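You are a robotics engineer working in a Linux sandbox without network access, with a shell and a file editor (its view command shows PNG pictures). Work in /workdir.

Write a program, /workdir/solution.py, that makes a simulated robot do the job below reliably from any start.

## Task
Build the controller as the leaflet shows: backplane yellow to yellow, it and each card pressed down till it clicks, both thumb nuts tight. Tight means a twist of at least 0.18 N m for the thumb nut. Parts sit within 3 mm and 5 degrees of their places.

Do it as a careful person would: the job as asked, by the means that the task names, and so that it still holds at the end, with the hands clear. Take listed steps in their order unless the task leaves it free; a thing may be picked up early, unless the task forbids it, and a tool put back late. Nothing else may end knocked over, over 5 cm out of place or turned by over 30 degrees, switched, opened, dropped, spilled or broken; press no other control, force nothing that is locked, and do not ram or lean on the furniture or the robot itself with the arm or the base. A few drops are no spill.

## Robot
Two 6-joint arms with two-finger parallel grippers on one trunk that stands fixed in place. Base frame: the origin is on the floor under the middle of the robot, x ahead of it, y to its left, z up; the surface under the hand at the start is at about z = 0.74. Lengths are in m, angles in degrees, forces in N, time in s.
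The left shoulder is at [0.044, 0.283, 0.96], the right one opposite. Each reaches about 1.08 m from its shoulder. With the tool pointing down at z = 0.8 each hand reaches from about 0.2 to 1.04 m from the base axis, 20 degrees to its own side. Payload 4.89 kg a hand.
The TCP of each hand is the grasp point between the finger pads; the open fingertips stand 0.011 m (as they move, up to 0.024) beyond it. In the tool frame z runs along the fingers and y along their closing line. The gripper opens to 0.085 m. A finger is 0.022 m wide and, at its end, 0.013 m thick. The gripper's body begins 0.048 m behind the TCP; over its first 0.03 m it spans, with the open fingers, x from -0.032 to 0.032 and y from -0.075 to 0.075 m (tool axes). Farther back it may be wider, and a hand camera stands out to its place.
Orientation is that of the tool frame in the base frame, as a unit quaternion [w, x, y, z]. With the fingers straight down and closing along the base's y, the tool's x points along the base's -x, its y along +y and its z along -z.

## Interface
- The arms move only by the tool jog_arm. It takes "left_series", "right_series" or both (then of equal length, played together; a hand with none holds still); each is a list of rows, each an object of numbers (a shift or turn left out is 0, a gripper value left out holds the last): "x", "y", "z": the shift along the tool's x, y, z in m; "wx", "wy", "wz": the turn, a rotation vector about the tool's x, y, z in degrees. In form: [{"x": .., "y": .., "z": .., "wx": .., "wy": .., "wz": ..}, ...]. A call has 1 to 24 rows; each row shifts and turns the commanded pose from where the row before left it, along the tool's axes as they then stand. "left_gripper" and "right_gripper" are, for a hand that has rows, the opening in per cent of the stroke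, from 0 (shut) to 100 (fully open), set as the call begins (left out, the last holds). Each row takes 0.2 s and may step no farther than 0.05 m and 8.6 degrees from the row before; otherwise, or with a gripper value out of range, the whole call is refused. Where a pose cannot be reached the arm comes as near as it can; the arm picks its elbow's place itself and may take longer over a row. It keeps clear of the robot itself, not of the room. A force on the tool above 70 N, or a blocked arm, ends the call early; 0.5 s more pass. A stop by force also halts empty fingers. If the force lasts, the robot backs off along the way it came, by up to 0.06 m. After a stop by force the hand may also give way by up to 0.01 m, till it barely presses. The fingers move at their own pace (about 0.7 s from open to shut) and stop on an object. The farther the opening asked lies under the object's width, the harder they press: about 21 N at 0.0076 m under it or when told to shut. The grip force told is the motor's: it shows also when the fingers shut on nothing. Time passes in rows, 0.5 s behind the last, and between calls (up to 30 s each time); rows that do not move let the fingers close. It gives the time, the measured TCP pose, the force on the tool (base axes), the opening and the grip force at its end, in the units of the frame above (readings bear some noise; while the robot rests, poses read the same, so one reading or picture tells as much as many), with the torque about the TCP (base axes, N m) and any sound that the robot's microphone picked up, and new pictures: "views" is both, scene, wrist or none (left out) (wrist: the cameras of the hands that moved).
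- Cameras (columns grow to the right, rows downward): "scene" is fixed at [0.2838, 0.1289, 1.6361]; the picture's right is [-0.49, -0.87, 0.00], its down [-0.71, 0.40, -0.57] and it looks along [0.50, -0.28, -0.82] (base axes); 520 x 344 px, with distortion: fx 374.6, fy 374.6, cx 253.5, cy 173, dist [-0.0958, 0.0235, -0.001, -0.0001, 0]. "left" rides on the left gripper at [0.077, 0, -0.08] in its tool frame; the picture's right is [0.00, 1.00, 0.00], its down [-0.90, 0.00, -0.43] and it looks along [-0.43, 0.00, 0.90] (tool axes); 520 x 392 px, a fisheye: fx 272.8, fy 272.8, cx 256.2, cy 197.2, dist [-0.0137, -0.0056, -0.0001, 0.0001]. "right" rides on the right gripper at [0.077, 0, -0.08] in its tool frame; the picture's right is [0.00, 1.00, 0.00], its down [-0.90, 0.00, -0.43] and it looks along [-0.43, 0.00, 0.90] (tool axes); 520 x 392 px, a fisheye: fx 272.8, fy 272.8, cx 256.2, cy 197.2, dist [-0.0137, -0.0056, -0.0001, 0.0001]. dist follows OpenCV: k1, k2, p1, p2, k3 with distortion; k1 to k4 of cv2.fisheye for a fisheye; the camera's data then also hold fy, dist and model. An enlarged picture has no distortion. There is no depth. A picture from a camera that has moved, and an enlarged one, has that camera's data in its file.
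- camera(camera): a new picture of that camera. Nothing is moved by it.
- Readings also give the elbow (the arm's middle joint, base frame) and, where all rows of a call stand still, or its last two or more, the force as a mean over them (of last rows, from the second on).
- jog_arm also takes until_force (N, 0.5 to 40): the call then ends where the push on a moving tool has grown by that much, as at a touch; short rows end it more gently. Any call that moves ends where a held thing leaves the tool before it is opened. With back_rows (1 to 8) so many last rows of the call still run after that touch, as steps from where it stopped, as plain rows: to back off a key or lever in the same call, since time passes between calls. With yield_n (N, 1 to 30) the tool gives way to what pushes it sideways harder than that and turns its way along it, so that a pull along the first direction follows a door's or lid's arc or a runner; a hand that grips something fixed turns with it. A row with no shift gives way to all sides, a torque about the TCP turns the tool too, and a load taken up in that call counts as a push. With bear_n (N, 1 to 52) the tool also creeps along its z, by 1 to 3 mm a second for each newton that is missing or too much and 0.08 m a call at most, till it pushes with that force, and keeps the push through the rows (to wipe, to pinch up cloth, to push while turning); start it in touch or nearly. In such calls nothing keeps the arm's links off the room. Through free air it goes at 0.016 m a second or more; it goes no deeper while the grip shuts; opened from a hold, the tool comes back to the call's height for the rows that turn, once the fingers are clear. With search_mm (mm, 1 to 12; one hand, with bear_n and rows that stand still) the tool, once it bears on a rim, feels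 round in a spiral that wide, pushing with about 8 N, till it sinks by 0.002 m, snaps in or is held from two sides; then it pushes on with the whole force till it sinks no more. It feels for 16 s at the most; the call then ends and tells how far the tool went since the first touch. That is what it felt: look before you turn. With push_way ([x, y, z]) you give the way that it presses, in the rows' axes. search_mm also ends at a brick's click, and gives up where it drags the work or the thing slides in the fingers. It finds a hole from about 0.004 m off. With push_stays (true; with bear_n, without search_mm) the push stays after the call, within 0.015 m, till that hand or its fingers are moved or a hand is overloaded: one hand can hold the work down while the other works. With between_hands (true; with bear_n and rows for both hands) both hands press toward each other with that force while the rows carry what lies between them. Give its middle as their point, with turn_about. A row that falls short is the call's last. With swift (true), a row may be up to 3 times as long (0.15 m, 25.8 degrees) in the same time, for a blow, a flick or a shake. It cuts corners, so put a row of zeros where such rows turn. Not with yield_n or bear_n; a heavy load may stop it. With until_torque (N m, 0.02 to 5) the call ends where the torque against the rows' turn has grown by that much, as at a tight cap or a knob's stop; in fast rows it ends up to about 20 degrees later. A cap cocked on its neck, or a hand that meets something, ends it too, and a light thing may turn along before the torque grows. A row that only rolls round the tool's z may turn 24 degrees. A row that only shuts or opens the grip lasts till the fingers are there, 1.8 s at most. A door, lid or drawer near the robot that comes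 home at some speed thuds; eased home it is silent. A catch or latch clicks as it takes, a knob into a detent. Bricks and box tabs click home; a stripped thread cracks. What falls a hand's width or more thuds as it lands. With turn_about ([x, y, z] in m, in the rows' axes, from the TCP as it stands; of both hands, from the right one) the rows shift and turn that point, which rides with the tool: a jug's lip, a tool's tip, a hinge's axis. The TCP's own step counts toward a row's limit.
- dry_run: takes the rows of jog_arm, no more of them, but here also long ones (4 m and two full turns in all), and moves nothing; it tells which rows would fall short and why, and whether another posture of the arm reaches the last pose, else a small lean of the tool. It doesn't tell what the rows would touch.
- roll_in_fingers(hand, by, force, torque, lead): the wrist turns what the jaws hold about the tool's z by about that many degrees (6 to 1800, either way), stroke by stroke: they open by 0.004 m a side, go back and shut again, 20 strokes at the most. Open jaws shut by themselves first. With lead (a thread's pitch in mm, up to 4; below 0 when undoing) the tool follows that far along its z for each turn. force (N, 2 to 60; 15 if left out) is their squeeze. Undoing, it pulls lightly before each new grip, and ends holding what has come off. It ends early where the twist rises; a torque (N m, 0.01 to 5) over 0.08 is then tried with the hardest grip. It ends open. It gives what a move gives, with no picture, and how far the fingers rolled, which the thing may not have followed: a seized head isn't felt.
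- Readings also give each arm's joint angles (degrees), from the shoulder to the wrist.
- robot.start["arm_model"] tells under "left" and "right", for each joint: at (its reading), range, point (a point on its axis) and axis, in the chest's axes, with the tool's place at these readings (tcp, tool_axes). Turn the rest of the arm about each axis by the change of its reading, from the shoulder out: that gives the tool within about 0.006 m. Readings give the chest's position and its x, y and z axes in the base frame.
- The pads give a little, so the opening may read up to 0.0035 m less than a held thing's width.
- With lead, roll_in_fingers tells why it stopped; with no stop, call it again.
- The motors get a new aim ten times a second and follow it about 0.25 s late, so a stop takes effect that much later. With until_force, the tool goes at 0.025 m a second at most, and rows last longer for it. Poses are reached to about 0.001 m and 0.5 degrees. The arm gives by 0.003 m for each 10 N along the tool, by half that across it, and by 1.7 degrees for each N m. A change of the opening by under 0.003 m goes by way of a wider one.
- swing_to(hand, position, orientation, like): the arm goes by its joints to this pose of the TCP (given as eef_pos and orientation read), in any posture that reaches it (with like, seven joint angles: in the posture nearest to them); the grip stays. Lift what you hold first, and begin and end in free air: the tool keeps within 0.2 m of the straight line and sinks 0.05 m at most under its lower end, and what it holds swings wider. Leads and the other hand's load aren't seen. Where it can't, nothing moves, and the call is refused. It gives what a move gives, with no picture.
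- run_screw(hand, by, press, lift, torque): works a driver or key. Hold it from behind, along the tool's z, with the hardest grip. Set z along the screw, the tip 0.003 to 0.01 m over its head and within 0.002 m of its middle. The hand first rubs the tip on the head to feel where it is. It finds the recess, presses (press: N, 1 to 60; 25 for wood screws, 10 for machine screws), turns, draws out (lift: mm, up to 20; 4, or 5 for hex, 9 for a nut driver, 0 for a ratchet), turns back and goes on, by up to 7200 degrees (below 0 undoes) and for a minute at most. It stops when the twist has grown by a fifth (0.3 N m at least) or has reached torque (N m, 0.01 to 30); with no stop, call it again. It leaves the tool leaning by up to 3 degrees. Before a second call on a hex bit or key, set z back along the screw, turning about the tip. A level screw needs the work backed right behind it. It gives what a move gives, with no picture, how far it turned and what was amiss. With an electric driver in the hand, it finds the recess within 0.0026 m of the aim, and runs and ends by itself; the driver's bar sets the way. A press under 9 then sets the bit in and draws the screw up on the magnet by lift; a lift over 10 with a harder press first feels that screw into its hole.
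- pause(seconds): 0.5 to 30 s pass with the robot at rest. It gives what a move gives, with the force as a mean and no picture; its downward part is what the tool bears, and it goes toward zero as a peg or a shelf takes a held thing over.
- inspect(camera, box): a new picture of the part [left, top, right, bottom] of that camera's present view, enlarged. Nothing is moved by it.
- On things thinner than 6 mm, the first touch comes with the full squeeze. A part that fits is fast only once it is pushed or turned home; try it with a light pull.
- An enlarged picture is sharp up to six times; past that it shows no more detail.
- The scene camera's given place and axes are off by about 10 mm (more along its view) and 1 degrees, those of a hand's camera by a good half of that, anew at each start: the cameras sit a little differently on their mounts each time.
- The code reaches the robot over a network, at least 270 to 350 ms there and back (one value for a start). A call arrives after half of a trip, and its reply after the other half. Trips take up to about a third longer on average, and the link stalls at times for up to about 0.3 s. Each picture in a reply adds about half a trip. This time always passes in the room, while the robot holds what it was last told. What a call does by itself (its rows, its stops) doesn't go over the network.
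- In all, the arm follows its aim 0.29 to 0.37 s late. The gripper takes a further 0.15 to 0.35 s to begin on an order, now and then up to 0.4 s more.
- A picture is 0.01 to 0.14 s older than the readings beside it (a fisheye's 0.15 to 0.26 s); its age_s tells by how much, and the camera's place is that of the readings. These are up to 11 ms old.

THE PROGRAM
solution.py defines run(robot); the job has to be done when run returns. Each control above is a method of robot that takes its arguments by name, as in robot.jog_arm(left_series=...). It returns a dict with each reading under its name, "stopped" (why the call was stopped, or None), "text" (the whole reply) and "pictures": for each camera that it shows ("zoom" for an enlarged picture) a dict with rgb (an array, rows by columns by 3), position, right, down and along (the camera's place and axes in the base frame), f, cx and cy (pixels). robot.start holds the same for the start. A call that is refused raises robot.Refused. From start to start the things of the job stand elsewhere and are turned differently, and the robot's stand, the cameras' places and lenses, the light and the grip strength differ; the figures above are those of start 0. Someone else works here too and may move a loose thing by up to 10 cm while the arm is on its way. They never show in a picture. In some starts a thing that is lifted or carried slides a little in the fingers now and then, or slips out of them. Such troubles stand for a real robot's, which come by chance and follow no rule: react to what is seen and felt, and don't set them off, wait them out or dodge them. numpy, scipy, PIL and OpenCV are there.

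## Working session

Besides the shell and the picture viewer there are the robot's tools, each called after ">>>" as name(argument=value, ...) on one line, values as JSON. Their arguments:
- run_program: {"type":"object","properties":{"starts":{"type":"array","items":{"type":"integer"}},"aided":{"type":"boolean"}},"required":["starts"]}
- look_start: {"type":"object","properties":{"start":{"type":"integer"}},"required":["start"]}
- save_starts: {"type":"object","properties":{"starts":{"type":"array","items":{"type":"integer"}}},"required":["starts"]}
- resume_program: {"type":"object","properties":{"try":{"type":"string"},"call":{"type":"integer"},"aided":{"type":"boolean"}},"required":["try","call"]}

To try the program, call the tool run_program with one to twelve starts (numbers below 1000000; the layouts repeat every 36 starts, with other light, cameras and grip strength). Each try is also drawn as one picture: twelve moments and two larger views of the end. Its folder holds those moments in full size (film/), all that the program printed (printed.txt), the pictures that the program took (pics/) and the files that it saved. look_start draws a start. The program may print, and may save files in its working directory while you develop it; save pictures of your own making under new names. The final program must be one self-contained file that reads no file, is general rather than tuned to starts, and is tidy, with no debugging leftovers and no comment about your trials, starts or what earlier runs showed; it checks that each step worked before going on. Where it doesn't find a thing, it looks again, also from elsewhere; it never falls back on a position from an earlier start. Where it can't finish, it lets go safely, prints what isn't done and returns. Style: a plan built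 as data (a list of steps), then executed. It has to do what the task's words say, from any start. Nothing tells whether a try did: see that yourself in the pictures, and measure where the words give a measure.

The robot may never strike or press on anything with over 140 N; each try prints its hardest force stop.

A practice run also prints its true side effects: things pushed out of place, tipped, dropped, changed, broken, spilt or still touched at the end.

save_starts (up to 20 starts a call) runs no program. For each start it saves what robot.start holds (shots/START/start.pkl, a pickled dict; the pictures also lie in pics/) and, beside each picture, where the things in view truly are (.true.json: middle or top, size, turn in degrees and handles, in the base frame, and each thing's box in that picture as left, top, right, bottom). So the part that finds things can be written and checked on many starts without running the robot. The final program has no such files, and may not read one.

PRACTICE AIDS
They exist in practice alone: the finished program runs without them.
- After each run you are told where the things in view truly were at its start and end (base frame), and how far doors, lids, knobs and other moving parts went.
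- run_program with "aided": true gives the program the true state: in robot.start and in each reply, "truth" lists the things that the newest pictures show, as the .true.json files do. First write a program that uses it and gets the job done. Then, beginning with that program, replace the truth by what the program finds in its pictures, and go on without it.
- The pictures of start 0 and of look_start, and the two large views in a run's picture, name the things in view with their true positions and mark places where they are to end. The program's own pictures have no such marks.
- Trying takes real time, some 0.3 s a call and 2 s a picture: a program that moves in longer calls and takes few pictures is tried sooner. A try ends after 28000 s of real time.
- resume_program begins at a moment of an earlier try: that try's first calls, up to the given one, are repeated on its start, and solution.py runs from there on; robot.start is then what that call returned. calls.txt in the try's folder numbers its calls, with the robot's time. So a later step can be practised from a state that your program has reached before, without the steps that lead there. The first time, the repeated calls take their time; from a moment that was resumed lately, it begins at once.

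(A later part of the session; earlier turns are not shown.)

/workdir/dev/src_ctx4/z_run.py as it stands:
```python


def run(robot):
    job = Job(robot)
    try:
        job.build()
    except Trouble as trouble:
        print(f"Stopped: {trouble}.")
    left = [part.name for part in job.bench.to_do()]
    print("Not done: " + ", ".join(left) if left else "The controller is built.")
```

```bash
cd /workdir; cat src/e_planning.py src/f_plan.py src/g_planner.py
```

```text
# ---------------------------------------------------------------- room to move

HOVER, FAR = 25.0, 30.0
BENCH_TOP = Thing("table", Shape([box(2000, 2000, (-50, 0))], spacing=4000), pose(z=TABLE))
JOINT = box(56, 56, 56)


def apart(boxes, others, frames):
    """For each frame, how far each of the other boxes lies from each of the boxes, along the boxes' axes."""
    middles = (frames[:, :3, :3] @ others.mean(1).T + frames[:, :3, 3:])[:, :, None]
    spans = (np.abs(frames[:, :3, :3]) @ np.ptp(others, axis=1).T / 2)[:, :, None]
    return (np.abs(middles - boxes.mean(1).T[..., None]) - spans - np.ptp(boxes, axis=1).T[..., None] / 2).max(1)


def gap(boxes, others, frames):
    """The least distance between two sets of boxes, of which the second lies in each of the frames."""
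    return np.maximum(apart(boxes, others, frames), apart(others, boxes, inv(frames)).transpose(0, 2, 1)).min((1, 2))


def clearance(boxes, frames, things):
    """How far the things are from the boxes in each of the frames; FAR at the most."""
    back, hull = inv(frames.reshape(-1, 4, 4)), np.array([[boxes[:, 0].min(0), boxes[:, 1].max(0)]])
    least = np.full(len(back), FAR)
    for thing in things:
        places = back @ thing.place
        near = np.flatnonzero(gap(hull, thing.shape.bounds[None], places) < least)
        for some in np.array_split(near, len(near) // 500 + 1) if len(near) else ():
            least[some] = np.minimum(least[some], gap(boxes, thing.shape.boxes, places[some]))
    return least.reshape(frames.shape[:-2])


def finger_boxes(width, opening):
    """The room that the fingers take as they shut from an opening to a width."""
    inner, outer, tip = width / 2, opening / 2, fingertip(width)
    return np.array(mirrored("y", box(7, (inner, outer + 7), (tip - 4, tip)),
                             box(11, (inner, outer + 13), (tip - 38, tip - 4))))


def hand_boxes(opening):
    inner, tip = opening / 2, fingertip(opening)
    return np.array([box(20, inner + 20, (-50, tip - 34)), box(15, inner + 38, (-50, tip - 42)),
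                     box(20, 76, (-120, -42)), box(38, 45, (-240, -48)), box((-56, 102), 25, (-125, -72))])


def wrist_points(side, T):
    wrist, knuckle, end, elbow = posture(side, T).joints
    return np.stack([wrist, knuckle, (knuckle + end) / 2, end, 0.8 * end + 0.2 * elbow], -2)


def strain(side, T, caution):
    """How near the arm is to its limits; infinite past them."""
    arm, lean = posture(side, T), 180 - tilt_of(T)
    roll = np.abs(arm.roll)
    effort = 0.25 * np.maximum(0, 45 - arm.spare) + 0.2 * np.maximum(0, roll - 140) + 0.01 * roll + 0.5 * lean
    return np.where((arm.spare > 6 + caution) & (roll < 172.5 - caution / 4) & (lean < 62), effort, np.inf)


def hardship(side, T, hold, opening, things, caution, margin):
    """How hard it is to come to each of the tool poses and to leave it, with that margin to the things."""
    effort = strain(side, T, caution)

    def add(cost):
        left = effort < np.inf
        effort[left] += cost(T[left], margin[left])

    def cramp(room, least):
        return np.where(room > least, 2 * np.maximum(0, 7 - room), np.inf)

    fingers, hand, solid = finger_boxes(hold.width, opening), hand_boxes(opening), things + [BENCH_TOP]
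    add(lambda T, _: np.maximum(strain(side, backed(T, HOVER), caution), strain(side, raised(T, hold.rise), caution))
        - strain(side, T, caution))
    add(lambda T, _: np.where(clearance(fingers, T, [BENCH_TOP]) > 0.4, 0, np.inf))
    add(lambda T, more: cramp(clearance(hand, T, solid), 3 + more))
    add(lambda T, more: cramp(clearance(fingers, T, things), 1 + more))
    add(lambda T, _: cramp(clearance(JOINT[None], placed(wrist_points(side, T)), solid).min(1), 8))
    add(lambda T, _: cramp(clearance(np.r_[fingers, hand], backed(T, HOVER), things), 1))
    return effort


def cells(points):
    """The indices of these points in the maps of the bench."""
    index = np.rint((points[..., :2] - BENCH[0, 0]) / CELL).astype(int)
    return tuple(np.moveaxis(np.clip(index, 0, np.array(BENCH.shape[:2]) - 1), -1, 0))


def heights(things, margin=0):
    """A map of the things' tops, widened by the margin. It is 0 where there are none."""
    tops = np.zeros(BENCH.shape[:2], np.float32)
    solids = [apply(thing.place, corners(b)) for thing in things for b in thing.shape.boxes]
    for points in sorted(solids, key=lambda points: points[:, 2].max()):
        cv2.fillConvexPoly(tops, cv2.convexHull(np.c_[cells(points)[::-1]].astype(np.int32)), points[:, 2].max())
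    return cv2.dilate(tops, disc(2 * margin / CELL))


def inland(mask):
    """How far each cell lies within a mask of the bench."""
    return cv2.distanceTransform(mask.astype(np.uint8), cv2.DIST_L2, 3) * CELL


def skimming(side, way, points, relief, wall, slope):
    """The way lifted so that these points of the tool pass over the relief, and drawn back into reach and off the wall."""
    lowest, rows = way[:, 2, 3].copy(), np.arange(len(way))
    for _ in range(60):
        joints = (wrist_points(side, way)[:, :, None] + corners(JOINT) * [0.7, 0.7, 1]).reshape(len(way), -1, 3)
        body = np.concatenate([points @ way[:, :3, :3].transpose(0, 2, 1) + way[:, None, :3, 3], joints], 1)
        least = np.maximum(lowest, way[:, 2, 3] + (relief[cells(body)] - body[..., 2]).max(1))
        lift = (least - slope * np.maximum(0, np.abs(rows[:, None] - rows) - 0.5)).max(1) - way[:, 2, 3]
        way[:, 2, 3] += lift
        beyond = np.maximum(0, 6 - posture(side, way).spare)
        stuck = (beyond > 0) | (wall[cells(body)] > body[..., 2] + lift[:, None]).any(1)
        if not stuck.any():
            break
        back = SHOULDER[side][:2] - way[stuck, :2, 3]
        way[stuck, :2, 3] += back * ((4 + beyond[stuck] / 2) / lengths(back))[:, None]
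    return [*way, raised(way[-1], least[-1] - way[-1, 2, 3])]


# ---------------------------------------------------------------- the plan

UPRIGHT, UPSIDE_DOWN = (np.eye(4),), (turn(x=180),)
ON_A_FACE, ON_AN_EDGE = (turn(y=90), turn(y=-90)), (turn(x=90), turn(x=-90))
ALONG_X, ALONG_Y, ALL_ROUND = (90, -90), (0, 180), range(0, 360, 20)


@dataclass(frozen=True, eq=False)
class Grip:
    """An arm, and its tool's pose in the frame of the thing that it holds."""
    side: str
    hold: object
    grasp: np.ndarray
    effort: float


class Hold:
    """Grips from above on a thing that lies in one of some attitudes, with the fingertips down to one of the points.

    The tool is turned by one of the yaws and leans about its closing line by up to lean. The openings are the
    thing's width, that of the fingers as they come and that as they go. Rise is the lift that frees the thing.
    """

    def __init__(self, points, yaws, lean, openings, rise=95, attitudes=UPRIGHT, seats=True, effort=0, clear_of=None):
        (self.width, self.opening, self.release), self.rise, self.seats = openings, rise, seats
        grasps = np.array([inv(attitude) @ self.from_above(apply(attitude, point), yaw, angle) for attitude, point, yaw, angle
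                           in itertools.product(attitudes, points, yaws, range(-lean, lean + 1, 5))])
        if clear_of:
            hand = np.r_[finger_boxes(self.width + 3, self.opening), hand_boxes(self.opening)]
            grasps = grasps[clearance(hand, grasps, [Thing("", clear_of, np.eye(4))]) > 0.8]
        self.grips = [Grip(side, self, grasp, effort) for side in SIDES for grasp in grasps]

    def from_above(self, point, yaw, lean):
        c, s = np.cos(np.radians(lean)), abs(np.sin(np.radians(lean)))
        corner = max(9 * c + 7 * s, 5 * c + 11 * s)
        return raised(pose(*point, yaw), corner) @ DOWN @ turn(y=lean) @ pose(z=9 - fingertip(self.width))


@dataclass(frozen=True)
class Step:
    """A part and its seat in the cage."""
    name: str
    shape: Shape
    x: float
    z: float
    entry: float            # the height over the seat at which it begins to slide in
    finish: str             # "click", "rest" or "screw"
    holds: tuple            # for the part as it is laid out
    spare_holds: tuple      # for the part once it has fallen
    top: tuple              # where it is pressed down
    drop: float = 0         # the height over the seat at which it is let go, if it slides in guides
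    spins: tuple = (0,)     # the yaws that leave it as it was

    @property
    def attitudes(self):
        return ON_A_FACE if self.drop else UPRIGHT


def plate_holds(shape):
    """Holds for a card or a cassette that has fallen: by the ends or faces of its handle, or by its rim."""
    (_, _, low), (half, end, top) = shape.boxes[0]
    (_, _, foot), (thin, side, _) = shape.boxes[1]
    spare = functools.partial(Hold, clear_of=shape)
    ends, faces, rim = (2 * size + np.array([0.4, 17, room]) for size, room in ((end, 9), (half, 5), (thin, 12)))
    return (*(spare(spots([way * depth for depth in (half - 1, half - 4)], [0], z), ALONG_Y, 60, ends, attitudes=[lying])
              for way, lying in zip((1, -1), ON_A_FACE) for z in (top - 5, top - 1.5)),
            spare([(0, 0, top - 10)], ALONG_Y, 45, ends, effort=5),
            spare(spots([0], [-14, 0, 14], top - 10), ALONG_X, 60, faces, effort=5),
            *(spare([(0, way * (end - 14), top - 5)], ALONG_X, 40, faces, attitudes=[lying], effort=10)
              for way, lying in zip((1, -1), ON_AN_EDGE)),
            *(spare([(0, way * (side - 12), z) for z in (foot + 10, low - 30, low - 14)], ALONG_X, 50, rim,
                    attitudes=[lying], seats=False, effort=25) for way, lying in zip((1, -1), ON_AN_EDGE)),
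            spare(spots([0], [-25, 0, 25], 13), ALONG_X, 50, rim, attitudes=UPSIDE_DOWN, seats=False, effort=25))


def card_step(colour, slot):
    return Step(f"{colour} card", CARDS[colour], slot, 14.5, 38, "click", (BY_CARD_HANDLE,), plate_holds(CARDS[colour]),
                (0, 0, 86.6), drop=13)


BY_CONNECTORS = Hold([(0, -2, 2.8)], ALONG_X, 25, (38.3, 43, 43))
BY_ONE_CONNECTOR = Hold(spots(range(-70, 71, 28), [-6], 3.5), ALONG_Y, 50, (65.3, 80, 75), seats=False)
BY_CARD_HANDLE = Hold([(0, 0, 75)], ALONG_X, 40, (12.2, 21, 16))
BY_FAN_HANDLE = Hold([(0, 0, 82)], ALONG_X, 35, (11.9, 26, 16))
BY_FILTER_HANDLE = Hold(spots([0], [-18, 18], 80.5), ALONG_X, 35, (7.9, 24, 12))
BY_BAR = tuple(Hold([(-x * way, 0, 1)], [90 - 90 * way], 30, (18.2, 30, 28), 25, effort=0.4 * x)
               for x in (28, 50) for way in (1, -1))
BY_FALLEN_BAR = (Hold(spots(range(-70, 71, 35), [0], 1.5), ALONG_Y, 45, (18.2, 32, 28), seats=False, effort=25),
                 *(Hold(spots([-40, 0, 40], [-6 * way], 4.85), ALONG_Y, 20, (10.1, 26, 26), attitudes=[lying], seats=False)
                   for way, lying in zip((1, -1), ON_AN_EDGE)))
BY_NUT = (Hold([(0, 0, 1.5)], ALL_ROUND, 0, (26.6, 42, 40), 25),
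          Hold([(0, 0, 1.5)], ALL_ROUND, 50, (26.6, 42, 40), 25, seats=False))
BY_FALLEN_NUT = (Hold([(0, 0, 6)], ALL_ROUND, 60, (26.6, 38, 34), seats=False, effort=10),
                 Hold([(0, 0, 12.8)], ALL_ROUND, 60, (26.6, 42, 34), attitudes=UPSIDE_DOWN, seats=False))
RAKE_GAP = 8
BEHIND_BAR = {way: Hold([(0, -(20 + RAKE_GAP) * way, 1.5)], ALONG_X, 45, (STROKE,) * 3, 25) for way in (1, -1)}
BY_RAIL = [Hold(spots([x], [-52.2, 52.2], 44), ALONG_Y, 25, (11.6, 28, 28), 25, effort=abs(x))
           for x in (-14, 14, 42, FAN_SLOT, FILTER_SLOT)]

PLAN = [
    Step("backplane", BACKPLANE, -28, 11, 4, "click", (BY_CONNECTORS,), (BY_ONE_CONNECTOR,), (14, -6, 11.2)),
    *map(card_step, ("red", "blue", "white", "green", "green", "yellow"), CARD_SLOTS),
    Step("air filter", FILTER, FILTER_SLOT, 8, 51, "rest", (BY_FILTER_HANDLE,), plate_holds(FILTER), (0, 0, 93.4), drop=18),
    Step("fan cassette", FAN, FAN_SLOT, 8, 51, "rest", (BY_FAN_HANDLE,), plate_holds(FAN), (0, 0, 93.4), drop=18),
    Step("retaining bar", BAR, 0, 102, 16, "rest", BY_BAR, BY_FALLEN_BAR, (0, 0, 9.7), spins=ALONG_Y),
    *(Step("thumb nut", NUT, x, 118, 0, "screw", BY_NUT, BY_FALLEN_NUT, None, spins=ALL_ROUND) for x in (-STUD, STUD)),
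]


# ---------------------------------------------------------------- choosing moves

@dataclass
class Move:
    """Takes a thing to a goal: to "install" it, "park" it in a slot, "lay" it down, "drag" it or "rake" it."""
    manner: str
    thing: Thing
    grip: Grip
    goal: np.ndarray = None


class Planner:
    """Chooses the arm, the grip and, where a part cannot go straight to its seat, the moves that come first."""

    def __init__(self, bench):
        self.bench, self.caution = bench, 0
        self.grip = None        # the one in use
        self.failed = []        # tool poses at which a grip has failed

    @contextlib.contextmanager
    def supposing(self, thing, place, without=()):
        before = thing.pose, self.bench.things
        thing.pose, self.bench.things = place, [other for other in self.bench.things if other not in without]
        try:
            yield
        finally:
            thing.pose, self.bench.things = before

    # ---- grips

    def efforts(self, grips, places, things, leaving=False):
        """How hard it is to take, or leave, a thing at each of the places with each of the grips."""
        places, columns = np.array(places), [np.zeros((len(places), 0))]
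        for (side, hold), group in itertools.groupby(grips, lambda grip: (grip.side, grip.hold)):
            T = places[:, None] @ np.array([grip.grasp for grip in group])
            margin = np.repeat(self.caution * (places[:, 2, 3] < TABLE + 3), T.shape[1])
            columns.append(hardship(side, T.reshape(-1, 4, 4), hold, hold.release if leaving else hold.opening,
                                    things, self.caution, margin).reshape(T.shape[:2]))
        return np.hstack(columns) + [grip.effort for grip in grips]

    def usable(self, holds, places, things, leaving=False):
        """The grips that serve at one of the places, each with its effort there."""
        grips = [grip for hold in holds for grip in hold.grips]
        efforts = self.efforts(grips, places, things, leaving).min(0)
        return [replace(grip, effort=effort) for grip, effort in zip(grips, efforts) if effort < np.inf]

    def takes(self, part, things=None):
        """The grips by which the part can be taken where it is. One that has failed counts as harder."""
        if isinstance(part.holder, Arm):
            return [replace(self.grip, grasp=inv(part.pose))]
        holds = part.step.holds + (part.step.spare_holds if part in self.bench.astray() else ())
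        return [replace(grip, effort=grip.effort + 40 * sum(norm(offset(T, part.place @ grip.grasp)) < 14 for T in self.failed))
                for grip in self.usable(holds, [part.place], things or self.bench.others(part))]

    def easiest(self, manner, thing, grips, goals, things, extra=0.0):
        """The easiest move with one of the grips to one of the goals, each of which may cost extra."""
        extra = np.broadcast_to(extra, len(goals))
        goals, extra = np.array(goals)[extra < np.inf], extra[extra < np.inf]
        if not (grips and len(goals)):
            return None
        drop = thing.step.drop if manner in ("install", "park") else 0
        efforts = self.efforts(grips, raised(goals, drop), things, leaving=True) + extra[:, None]
        goal, grip = np.unravel_index(efforts.argmin(), efforts.shape)
        return Move(manner, thing, grips[grip], goals[goal]) if efforts.min() < np.inf else None

    def seating(self, part, holds, goals):
        """The grips that can put the part into one of these seats or slots."""
        return self.usable([hold for hold in holds if hold.seats], raised(np.array(goals), part.step.drop),
                           self.bench.others(part), leaving=True)

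    def later(self, part):
        """The things that will be around when the part's turn comes."""
        bench, earlier = self.bench, self.bench.parts[:self.bench.parts.index(part)]
        return bench.others(part, *earlier) + [Thing("cage", FULL_CAGE, bench.cage.pose)] if part.shape in (
            BAR, NUT) else bench.others(part)

    # ---- moves of a part

    def route(self, part, things=None):
        """The move that takes the part straight to its seat."""
        grips = [grip for grip in self.takes(part, things) if grip.hold.seats]
        return self.easiest("install", part, grips, self.bench.seats(part), self.bench.others(part))

    def parking(self, part):
        """The move that stands the part in a slot from which it can go straight to its seat."""
        places, things = [place for _, place in self.bench.slots(part)], self.bench.others(part)
        if not places:
            return None
        onward = self.efforts(self.seating(part, part.step.holds, self.bench.seats(part)), places, things)
        crowded = clearance(part.shape.boxes, np.array(places), [thing for thing in things if thing.step]) < 5
        extra = onward.min(1, initial=np.inf) + 0.03 * lengths((places - part.place)[:, :3, 3])
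        return self.easiest("park", part, [grip for grip in self.takes(part) if grip.hold.seats], places, things,
                            np.where(crowded, np.inf, extra))

    def free_places(self, part, things):
        """The poses in which the part can lie on the free table, the handiest first."""
        room, middles = inland(self.bench.table & (heights(things) == 0)), BENCH[::6, ::6].reshape(-1, 2)
        reach = np.min([lengths(middles - shoulder[:2]) for shoulder in SHOULDER.values()], 0)
        effort = lengths(middles - part.place[:2, 3]) + 4 * np.maximum(0, reach - 820)
        efforts, places = [], []
        for lying, yaw in itertools.product(part.step.attitudes, ALL_ROUND[::6 if part.shape is NUT else 1]):
            T = grounded(part.shape, pose(yaw=yaw) @ lying @ pose(*-part.shape.middle))
            free = room[cells(middles[:, None] + apply(T, footprint(part.shape))[:, :2])].min(1)
            fine = (free > 24) & (reach < 900)
            efforts.append((effort + 12 * np.maximum(0, 55 - free))[fine])
            places.append(placed(np.pad(middles[fine], ((0, 0), (0, 1)))) @ T)
        return np.concatenate(places)[np.argsort(np.concatenate(efforts))]

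    def staging(self, part, track=()):
        """The move that lays the part on a free spot from which it can go on, off the track that the cage is to take."""
        bench, things = self.bench, self.bench.others(part) + list(track)
        grips = easiest_few(self.takes(part), 24)
        with self.supposing(bench.cage, track[0].pose if track else bench.cage.pose):
            goals = [*bench.seats(part), *(place for _, place in bench.slots(part))]
            onward = easiest_few(self.seating(part, part.step.holds + part.step.spare_holds, goals), 80)
            later = self.later(part)
        places = self.free_places(part, things) if grips and onward else ()
        for first in range(0, min(len(places), 4000), 250):
            some = places[first:first + 250]
            extra = self.efforts(onward, some, later).min(1) + 0.03 * np.arange(len(some))
            move = self.easiest("lay", part, grips, some, things, extra)
            if move:
                return move
        return None

    def spreading(self, part):
        """The move that sets a fallen part down in the open, as near as may be to the way in which it should lie."""
        things, shape = self.bench.others(part), part.shape
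        ups = np.r_[LINES, -LINES]
        wrong = np.degrees(np.arccos(np.max([ups @ lying[2, :3] for lying in part.step.attitudes], 0).clip(-1, 1)))
        tilted = [grounded(shape, turn(*rotation_between(up, (0, 0, 1))) @ pose(*-shape.middle)) for up in ups]
        spots_free = [apply(place, shape.middle)[:2] for place in self.free_places(part, things)[:900:150]]
        goals = [pose(*spot, 0, yaw) @ T for spot in spots_free for yaw in range(0, 360, 45) for T in tilted]
        return self.easiest("lay", part, easiest_few(self.takes(part), 16), goals, things,
                            np.tile(3 * wrong, len(goals) // len(ups)))

    def raking(self, part):
        """The move that pulls the bar across the table, with the open fingers behind it, to where it can be gripped."""
        things, holds = self.bench.others(part), [grip for hold in part.step.holds for grip in hold.grips]
        for way, hold in BEHIND_BAR.items() if part.shape is BAR else ():
            grips = easiest_few(self.usable([hold], [part.pose], things), 6)
            pulls = np.array([(skew * far, way * far, 0) for far in range(20, 160, 12) for skew in (0, 0.2, -0.2, 0.4, -0.4)])
            ends, free = part.pose @ placed(pulls), clearance(BAR.boxes, part.pose @ placed(pulls * [[[0.5]], [[1]]]), things)
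            if grips:
                extra = self.efforts(holds, ends, things).min(1) + 0.1 * lengths(pulls) + 0.2 * np.abs(pulls[:, 0])
                move = self.easiest("rake", part, grips, ends @ pose(y=way * RAKE_GAP), things,
                                    np.where(free.min(0) > 6, extra, np.inf))
                if move:
                    return move
        return None

    # ---- moves of the cage

    def reachable(self, part):
        """Whether the part can be got at, now or in its turn, and got into its seat with the cage where it is."""
        if part.holder:
            return self.route(part)
        return self.seating(part, part.step.holds, self.bench.seats(part)) and (
            part not in self.bench.things or self.takes(part) or self.takes(part, self.later(part)) or self.raking(part))

    def out_of_reach(self, likely=None):
        parts = sorted(self.bench.to_do(), key=lambda part: part is not likely)
        return next((part for part in parts if not self.reachable(part)), None)

    def dragging(self):
        """The next move toward a place of the cage that serves: its drag, or that of a part out of its way."""
        bench, cage, loose = self.bench, self.bench.cage, self.bench.loose()
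        fixed = [thing for thing in bench.others(cage, *loose) if thing.holder is not cage]
        solid, grips = block(cage), self.usable(BY_RAIL, [cage.pose], bench.others(cage))
        least, likely = min(8.0, clearance(solid.shape.boxes, cage.pose, fixed) - 1), None
        shifts = itertools.product(range(-160, 161, 20), range(-160, 161, 20), [0], [0], [0], (0, 25, -25, 50, -50))
        shifts = sorted(shifts, key=lambda shift: norm(shift[:2]) + 4 * abs(shift[5]))[1:]
        for overhang, shift in itertools.product((-10, 25), np.array(shifts)) if grips else ():
            places = np.array([nudged(cage.pose, shift * share) for share in (1, 0.75, 0.5, 0.25, 0.1)])
            if (not bench.table[cells(apply(places[0], footprint(CAGE, overhang)))].all()
                    or clearance(solid.shape.boxes, places, fixed).min() < least):
                continue
            track = [replace(solid, pose=place) for place in places]
            blocking = [part for part in loose if clearance(part.shape.boxes, part.pose, track)
                        < min(18, clearance(part.shape.boxes, part.pose, [solid]) - 1)]
            with self.supposing(cage, places[0], without=blocking):
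                likely = self.out_of_reach(likely)
            move = not likely and self.easiest("drag", cage, grips, places[:1], fixed)
            move = move and all(map(self.takes, blocking)) and (self.staging(blocking[0], track) if blocking else move)
            if move:
                return move
        return None

    # ---- what comes next

    def preparation(self):
        """The next move that has to be made before the cage is filled, if any. If it can, it leaves reach to spare."""
        for self.caution in (4, 0):
            if self.out_of_reach():
                move = self.dragging()
            else:
                awkward = [part for part in self.bench.loose() if not self.route(part, self.later(part))]
                move = next(filter(None, (self.staging(part) or self.raking(part) for part in awkward)), None)
            if move or not self.out_of_reach():
                break
        self.caution = 0
        return move

    def rescue(self):
        """The move that sees to a part that is still held or has fallen, if one can be made yet."""
        bench = self.bench
        held = [part for part in bench.parts if isinstance(part.holder, Arm)]
        for part in held or bench.astray():
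            direct = part is bench.to_do()[0] and not held and self.route(part)
            move = direct or self.parking(part) or self.staging(part) or self.spreading(part)
            if move:
                return move
        return None

    def next_move(self):
        """The next move for the first part of the plan that is not yet in the cage."""
        first = self.bench.to_do()[0]
        return (first is self.bench.parts[0] and self.preparation() or self.route(first) or self.parking(first)
                or not first.holder and (self.staging(first) or self.raking(first)) or self.dragging())


def easiest_few(grips, count):
    limit = sorted(grip.effort for grip in grips)[:count][-1:]
    return [grip for grip in grips if grip.effort <= limit[0]]
```

```bash
cd /workdir; cat src/h_job.py src/z_run.py
```

```text
# ---------------------------------------------------------------- the job

PARK = {"right": pose(520, -480, 1050) @ DOWN, "left": pose(520, 480, 1050) @ DOWN}
LOOKOUTS = ({"right": ((760, -260), (760, -520)), "left": ((760, 260), (760, 0))},
            {"left": ((680, -120), (840, 130)), "right": ((840, -130), (840, -400), (660, -620))})
LEANS = ((0, 0), (0, -22), (25, -8), (0, 22), (-25, -8))
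STIFFNESS, PITCH = 2.3, 1.0


class Job:
    """Carries out the plan."""

    def __init__(self, robot):
        self.robot, self.bench = robot, Bench()
        self.planner = Planner(self.bench)
        self.sounds = collections.Counter()
        self.arms = {side: Arm(robot, side, self.sounds) for side in SIDES}
        self.arm = self.arms["left"]
        self.lenses = {side: View(arm, robot.start["pictures"][side]) for side, arm in self.arms.items()}
        self.fast, self.open_latches = [], 0

    @property
    def load(self):
        return next((thing for thing in self.bench.things if thing.holder is self.arm), None)

    @property
    def latched(self):
        """How many latches hold, by what has been heard."""
        return self.sounds["snap"] - self.sounds["pop"]

    # ---- moving

    def travel(self, target, opening=None):
        """Goes up, and over all things to above the target."""
        arm, way = self.arm, self.bench.course(self.arm, target)
        if self.load and way[0][2, 3] > arm.T[2, 3] + 1:
            arm.move(raised(arm.T, min(way[0][2, 3] - arm.T[2, 3], self.planner.grip.hold.rise)), step=10)
        if norm(offset(arm.T, way[0])) > 1:
            arm.move(way[0], step=20)
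        arm.move(*way[1:], rest=2, opening=opening)

    def creep(self, target, force=6.0, step=5.0, slack=0.5):
        """Goes slowly to a pose near things. It may touch one within the slack."""
        for _ in range(3):
            if not self.arm.feel(target, force, step, rest=2) or norm(offset(self.arm.T, target)) < slack:
                return
            if norm(self.arm.force) > force / 2:
                break
        raise Trouble("something is in the way")

    def use(self, side):
        """Parks the other arm."""
        if self.arm.side != side:
            self.travel(PARK[self.arm.side])
        self.arm = self.arms[side]

    # ---- looking

    def wide_views(self, points, height):
        views = []
        for x, y in points:
            self.travel(pose(x, y, height) @ DOWN)
            views.append(View(self.arm, self.arm.listen(self.robot.camera(camera=self.arm.side))["pictures"][self.arm.side]))
        return views

    def enlarged(self, middle, size):
        left, top = np.clip(np.subtract(middle, size / 2), 0, (520 - size, 392 - size)).astype(int).tolist()
        reply = self.robot.inspect(camera=self.arm.side, box=[left, top, left + size, top + size])
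        return View(self.arm, self.arm.listen(reply)["pictures"]["zoom"])

    def close_up(self, thing, margin):
        """An enlarged view of the thing and of that much around it."""
        frame = inv(self.arm.T @ self.arm.mount) @ thing.place
        points = apply(frame, corners(thing.shape.bounds + np.outer([-margin, margin], [1, 1, 0])))
        pixels = np.clip(self.lenses[self.arm.side].project(points), (70, 10), (450, 370))
        size = max(np.ptp(pixels, axis=0).max(), 26000 / norm(points.mean(0)))
        return self.enlarged((pixels.min(0) + pixels.max(0)) / 2, int(min(size, 360)))

    def look_around(self, spot, distance, span):
        """Views of that span around the spot from several sides."""
        views = []
        for lean in LEANS:
            T = turn(*lean) @ DOWN
            T[:3, 3] = spot - distance * (T @ turn(y=-15))[:3, 2] - T[:3, :3] @ MOUNT[:3, 3]
            self.travel(T, STROKE)
            point, lens = apply(inv(self.arm.T @ self.arm.mount), spot), self.lenses[self.arm.side]
            views.append(self.enlarged(lens.project(point), int(np.clip(span * lens.f / norm(point), 80, 360))))
        return views

    def calibrate(self):
        for shift in (0, 130, 260):
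            self.travel(pose(x=shift) @ PARK[self.arm.side], STROKE)
            if calibrate(self.enlarged((256, 197), 340)) > 0.7:
                return
        raise Stuck(f"the {self.arm.side} camera does not show its fingers")

    def overview(self):
        """Wide views of the whole table, and more of them each time."""
        views = []
        for lookouts in LOOKOUTS:
            for side, points in lookouts.items():
                self.use(side)
                views += self.wide_views(points, 1050)
                self.arm.table_colour = table_colour([view for view in views if view.arm is self.arm])
            yield views

    def survey(self):
        """Calibrates both cameras and finds all things."""
        self.calibrate()
        self.use("right")
        self.calibrate()
        for views in self.overview():
            self.bench.survey(views)
            if not self.bench.sought:
                return
        raise Stuck("can't find the " + ", ".join(thing.name for thing in self.bench.sought))

    def locate(self, thing, span, view=None, doubt=ON_TABLE):
        """Corrects the place of a thing that stands on the table, and looks around if it isn't there."""
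        things, before, view = self.bench.things, thing.pose, view or self.close_up(thing, span + 10)
        match(view, thing, things, (span, span, 0, 0, 0, 0 if thing.shape is NUT else span / 3), doubt)
        there = recognised([view], thing, things) if thing.step else support([view], thing, things) > 0.5
        thing.pose = on_table(thing.pose) if there else before
        if not there:
            self.look_for(thing)
            raise Trouble(f"the {thing.name} lay elsewhere")

    def look_for(self, thing):
        """Searches for the thing from above and around its last place."""
        views = []
        for shifts in (((-60, -70), (-60, 70)), ((30, 0), (-150, 0)), ((0, -220), (0, 220))):
            views += self.wide_views(thing.place[:2, 3] + shifts, 1030)
            if self.bench.find(views, thing):
                return
        if not thing.step:
            raise Stuck(f"can't find the {thing.name}")
        self.bench.lose(thing)

    def recover(self, part):
        """Finds a part that has fallen: near the place where it was last, else where something lies on the table."""
        bench = self.bench
        strays = (spot for views in self.overview() for spot in bench.strays(views))
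        for x, y, _ in itertools.chain([apply(part.pose, part.shape.middle)], strays):
            self.use(min(SIDES, key=lambda side: max(800, norm(SHOULDER[side][:2] - (x, y))) - (side == self.arm.side)))
            spot = np.array([x, y, TABLE + 50])
            views = self.look_around(spot, 290, 220 if part.shape is NUT else 320)
            fit(views, {bench.cage: np.multiply(ON_TABLE, 0.2)}, bench.things)
            for part.pose in bench.guesses(views, part, spot):
                span = max(160, norm(np.ptp(part.shape.bounds, axis=0)) + 30)
                if bench.confirm(self.look_around(apply(part.pose, part.shape.middle), 200, span), part):
                    return
        raise Stuck(f"can't find the {part.name}")

    # ---- taking

    def reach_for(self, move):
        """Brings the open fingers around the thing."""
        bench, thing, grip = self.bench, move.thing, move.grip
        astray = thing in bench.astray()

        def hover():
            return backed(thing.place @ grip.grasp, HOVER)

        self.use(grip.side)
        self.travel(hover(), grip.hold.opening)
        if not astray:
            self.locate(thing.holder or thing, 12)
            if self.planner.efforts([grip], [thing.place], bench.others(thing)) == np.inf:
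                raise Trouble(f"the {thing.name} needs another grip")
            self.travel(hover())
        try:
            self.creep(hover())
        except Trouble:
            self.give_up(move, astray)
        if astray:
            fit([self.close_up(thing, 10)], {thing: (2, 2, 2, 1, 1, 1)}, bench.things, (8, 6, 4, 3, 2, 2))
        elif thing.holder:
            match(self.close_up(thing, 10), thing, bench.things, (3, 3, 0, 0, 0, 0), (1.5, 1.5, 0.7, 0.3, 0.5, 0.5))
        else:
            self.locate(thing, 4)
        for aside in (0, 2, -2):
            with contextlib.suppress(Trouble):
                self.creep(hover() @ pose(y=aside))
                return self.creep(thing.place @ grip.grasp @ pose(y=aside), 4, 2.5, slack=4 if astray else 1.5)
        self.give_up(move, astray)

    def give_up(self, move, lost):
        """Draws back from a grip that has failed. A part whose place is in doubt has to be looked for anew."""
        self.planner.failed.append(move.thing.place @ move.grip.grasp)
        self.arm.grip(move.grip.hold.opening)
        self.arm.move(backed(self.arm.T, HOVER), step=8)
        if lost and move.thing.step:
            self.bench.lose(move.thing)
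        raise Trouble(f"the fingers missed the {move.thing.name}")

    def grasp(self, move):
        self.reach_for(move)
        arm, thing, grip = self.arm, move.thing, move.grip
        arm.grip(0)
        if not max(-4, -grip.hold.width / 2) < arm.width - grip.hold.width < 2.5:
            self.give_up(move, lost=True)
        held = inv(arm.T) @ thing.place
        thing.pose, thing.holder = pose(y=(inv(grip.grasp) - held)[1, 3]) @ held, arm
        arm.pinch, self.planner.grip = arm.width, grip

    # ---- putting

    def let_go(self, holder=None):
        """Opens the fingers and draws them back."""
        thing, arm = self.load, self.arm
        arm.grip(self.planner.grip.hold.release)
        thing.hand_to(holder)
        arm.move(backed(arm.T, HOVER), step=8)

    def lay_down(self, goal):
        part, arm = self.load, self.arm
        self.travel(goal @ inv(part.pose))
        self.creep(raised(goal @ inv(part.pose), 10), slack=4)
        arm.feel(raised(arm.T, -16), 3, 1.5)
        self.let_go()
        if tilt_of(goal) < 1 and not part.step.drop:
            part.pose = on_table(part.pose)
        else:
            self.bench.lose(part)

    def ease(self, latched, limit):
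        """Presses down by small steps and gives way sideways. Tells whether nothing snapped or held it up."""
        arm = self.arm
        for _ in range(6):
            if self.latched > latched or arm.force[2] > limit:
                return False
            aside = arm.force[:2] * 0.2 * (1 - 1 / max(1, norm(arm.force[:2])))
            arm.move(pose(*aside, -0.7) @ arm.T, rest=3)
        return self.latched <= latched and arm.force[2] < limit

    def slide_down(self, floor, entry, drop=0):
        """Lowers the hand till it is drop over the floor, a latch snaps or it is held up. Gives its height then."""
        arm, latched = self.arm, self.latched
        for height, step in ((entry - 6, 1.5), (10, 4), (-6, 1.2)):
            level = floor + (max(height, drop) if drop else height)
            while arm.T[2, 3] > level + 0.1 and self.latched <= latched:
                if arm.feel(raised(arm.T, level - arm.T[2, 3]), 3, step) and not self.ease(latched, 5 if drop else 8):
                    return arm.T[2, 3] + max(0, arm.force[2]) / STIFFNESS - floor
        return arm.T[2, 3] - floor

    def insert(self, holder, seat, entry):
        """Slides the held part down into a seat in the holder. If it is held up, it tries again beside that touch."""
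        part, arm, aside = self.load, self.arm, 0

        def target(*miss):
            return holder.pose @ pose(*miss) @ seat @ inv(part.pose)

        self.travel(target())
        if arm.T[2, 3] > target()[2, 3] + entry + 25:
            self.locate(holder, 12)
            self.travel(target())
        for along in (0, 0, 0, 1.5, -1.5, 0, 2.5, -2.5):
            self.creep(raised(target(), entry + 8), slack=6)
            view = self.close_up(part, 35)
            self.locate(holder, 5, view, (2, 2, 0.05, 0.05, 0.05, 0.4))
            match(view, part, self.bench.things, (5, 0, 7, 0, 6, 0), (2, 0.3, 2, 0.25, 1.5, 0.25))
            arm.move(raised(target(along, aside), entry + 8), step=5, angle=2)
            height = self.slide_down(target()[2, 3], entry, part.step.drop)
            if -5 < height < (entry - 10 if part.step.drop else 4):
                return
            aside -= (2 if part.step.drop else 1) * np.sign(apply(inv(holder.pose), arm.touch)[1])
            arm.move(raised(arm.T, entry + 8 - height), step=4)
        raise Trouble(f"the {part.name} doesn't go in")

    def screw(self, start):
        """Runs the held nut down from that pose in the cage, and tightens it on the bar."""
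        nut, arm, turns, stop = self.load, self.arm, 0, ""
        arm.pinch = 0.0
        arm.jog([{"x": 0.0}] * 3, bear_n=5)
        for _ in range(5):
            if not stop and turns < 10:
                reply = arm.take(self.robot.roll_in_fingers(hand=arm.side, by=1800, lead=PITCH, torque=0.3))
                turns, stop = turns + reply["fingers rolled"] / 360, reply["stopped"] or ""
        arm.resync()
        self.let_go(self.bench.cage)
        nut.pose = raised(start, -min(turns * PITCH, 6))
        if "torque asked for" not in stop or nut.pose[2, 3] > nut.step.z - 3:
            self.bench.lose(nut)
            raise Trouble(f"the {nut.name} did not come tight")
        self.fast.append(nut)

    def tighten(self, nut):
        """Tightens a nut that is already on its stud."""
        grips, start = self.planner.usable(BY_NUT[:1], [nut.place], self.bench.others(nut)), nut.pose
        if not grips:
            raise Stuck(f"the {nut.name} is out of reach")
        self.grasp(Move("screw", nut, easiest_few(grips, 1)[0]))
        self.screw(start)

    def install(self, goal):
        """Takes the held part to its seat. One that slides in guides is let go in them, to be pressed down after."""
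        part, step, cage = self.load, self.load.step, self.bench.cage
        seat = inv(cage.pose) @ goal
        self.insert(cage, seat, step.entry)
        if step.finish == "screw":
            return self.screw(seat)
        self.let_go(cage)
        part.pose = seat
        if not step.drop:
            self.fast.append(part)

    def park(self, goal):
        """Stands the held part in a slot."""
        part = self.load
        holder = min(self.bench.slots(part), key=lambda slot: norm(slot[1] - goal))[0]
        slot = inv(holder.pose) @ goal
        self.insert(holder, slot, 15 + part.step.drop)
        self.let_go(holder)
        part.pose = slot

    def press(self, part):
        """Presses a part in the cage down with the shut fingers."""
        hold = Hold([part.step.top], ALONG_X + ALONG_Y, 35, (0, 0, 0), 25)
        grip = min(self.planner.usable([hold], [part.place], self.bench.others(part)), default=None,
                   key=lambda grip: grip.effort + 0.1 * norm(offset(self.arms[grip.side].T, part.place @ grip.grasp)))
        if grip:
            target = part.place @ grip.grasp
            self.use(grip.side)
            self.travel(target, 0)
            self.arm.feel(raised(target, 8), 4, 5)
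            height = self.slide_down(target[2, 3], 0)
            self.arm.move(raised(self.arm.T, HOVER), step=8)
            if abs(height) > 4 and part not in self.fast:
                self.bench.lose(part)
                raise Trouble(f"the {part.name} is not in its seat")

    def secure(self):
        """Presses down what has just been put in, and then the parts before it as long as a latch is open."""
        seated = [part for part in self.bench.parts if part.holder is self.bench.cage]
        latching = [part for part in seated if part.step.finish == "click"]
        for part in seated[::-1]:
            if part not in self.fast and part.step.finish == "screw":
                self.tighten(part)
            elif part not in self.fast:
                self.press(part)
                self.fast.append(part)
        for part in latching[::-1]:
            if self.latched + self.open_latches < len(latching):
                self.press(part)
        self.open_latches = max(0, len(latching) - self.latched)

    def drag(self, goal):
        cage, way = self.load, offset(self.load.place, goal) * [1, 1, 0, 0, 0, 1]
        self.arm.feel(nudged(cage.place, way) @ inv(cage.pose), 20, 5)
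        self.let_go()
        cage.pose = on_table(cage.pose)
        for part in self.bench.astray():
            self.bench.lose(part)
        self.locate(cage, 12)

    def rake(self, move):
        self.reach_for(move)
        pull = (move.goal @ move.grip.grasp - self.arm.T)[:2, 3]
        self.arm.feel(pose(*pull) @ self.arm.T, 8, 5)
        move.thing.pose = pose(*pull * (1 - RAKE_GAP / norm(pull))) @ move.thing.pose
        self.arm.move(raised(self.arm.T, HOVER), step=8)
        self.locate(move.thing, 12)

    # ---- the whole

    def carry_out(self, move):
        if move.manner == "rake":
            return self.rake(move)
        if not self.load:
            self.grasp(move)
        {"install": self.install, "park": self.park, "lay": self.lay_down, "drag": self.drag}[move.manner](move.goal)

    def advance(self):
        """Does the next thing. Tells whether there was one to do."""
        bench = self.bench
        for part in bench.parts:
            if part not in bench.things:
                self.recover(part)
        move = self.planner.rescue()
        if not (move or self.load):
            self.secure()
            if not bench.to_do():
                return False
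            move = self.planner.next_move()
        if not move:
            raise Stuck("the next part is out of reach")
        self.carry_out(move)
        return True

    def build(self):
        self.survey()
        troubles = 0
        for _ in range(5 * len(PLAN)):
            try:
                if not self.advance():
                    return
            except Trouble as trouble:
                print(f"Trouble: {trouble}.")
                troubles += 1
                if self.load is self.bench.cage:
                    self.let_go()
                elif self.load and self.arm.dropped:
                    self.bench.lose(self.load)
                    self.arm.pinch = 0.0
                if troubles > 15:
                    break
        raise Stuck("too much went wrong")

    def withdraw(self):
        """Sets down whatever is still held, and takes the hand clear."""
        if self.load:
            with contextlib.suppress(Trouble):
                move = self.planner.staging(self.load) or self.planner.spreading(self.load)
                self.lay_down(move.goal) if move else self.arm.feel(raised(self.arm.T, -300), 3, 5)
        with contextlib.suppress(Trouble):
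            if self.load:
                self.let_go()
            self.travel(PARK[self.arm.side])


def run(robot):
    job = Job(robot)
    try:
        job.build()
    except (Stuck, Trouble) as reason:
        print(f"Stopped: {reason}.")
    job.withdraw()
    left = [part.name for part in job.bench.parts if part not in job.fast]
    left += [f"{job.open_latches} latch(es) not heard to click"] * bool(job.open_latches)
    print("Not done: " + ", ".join(left) if left else "The controller is built.")
```

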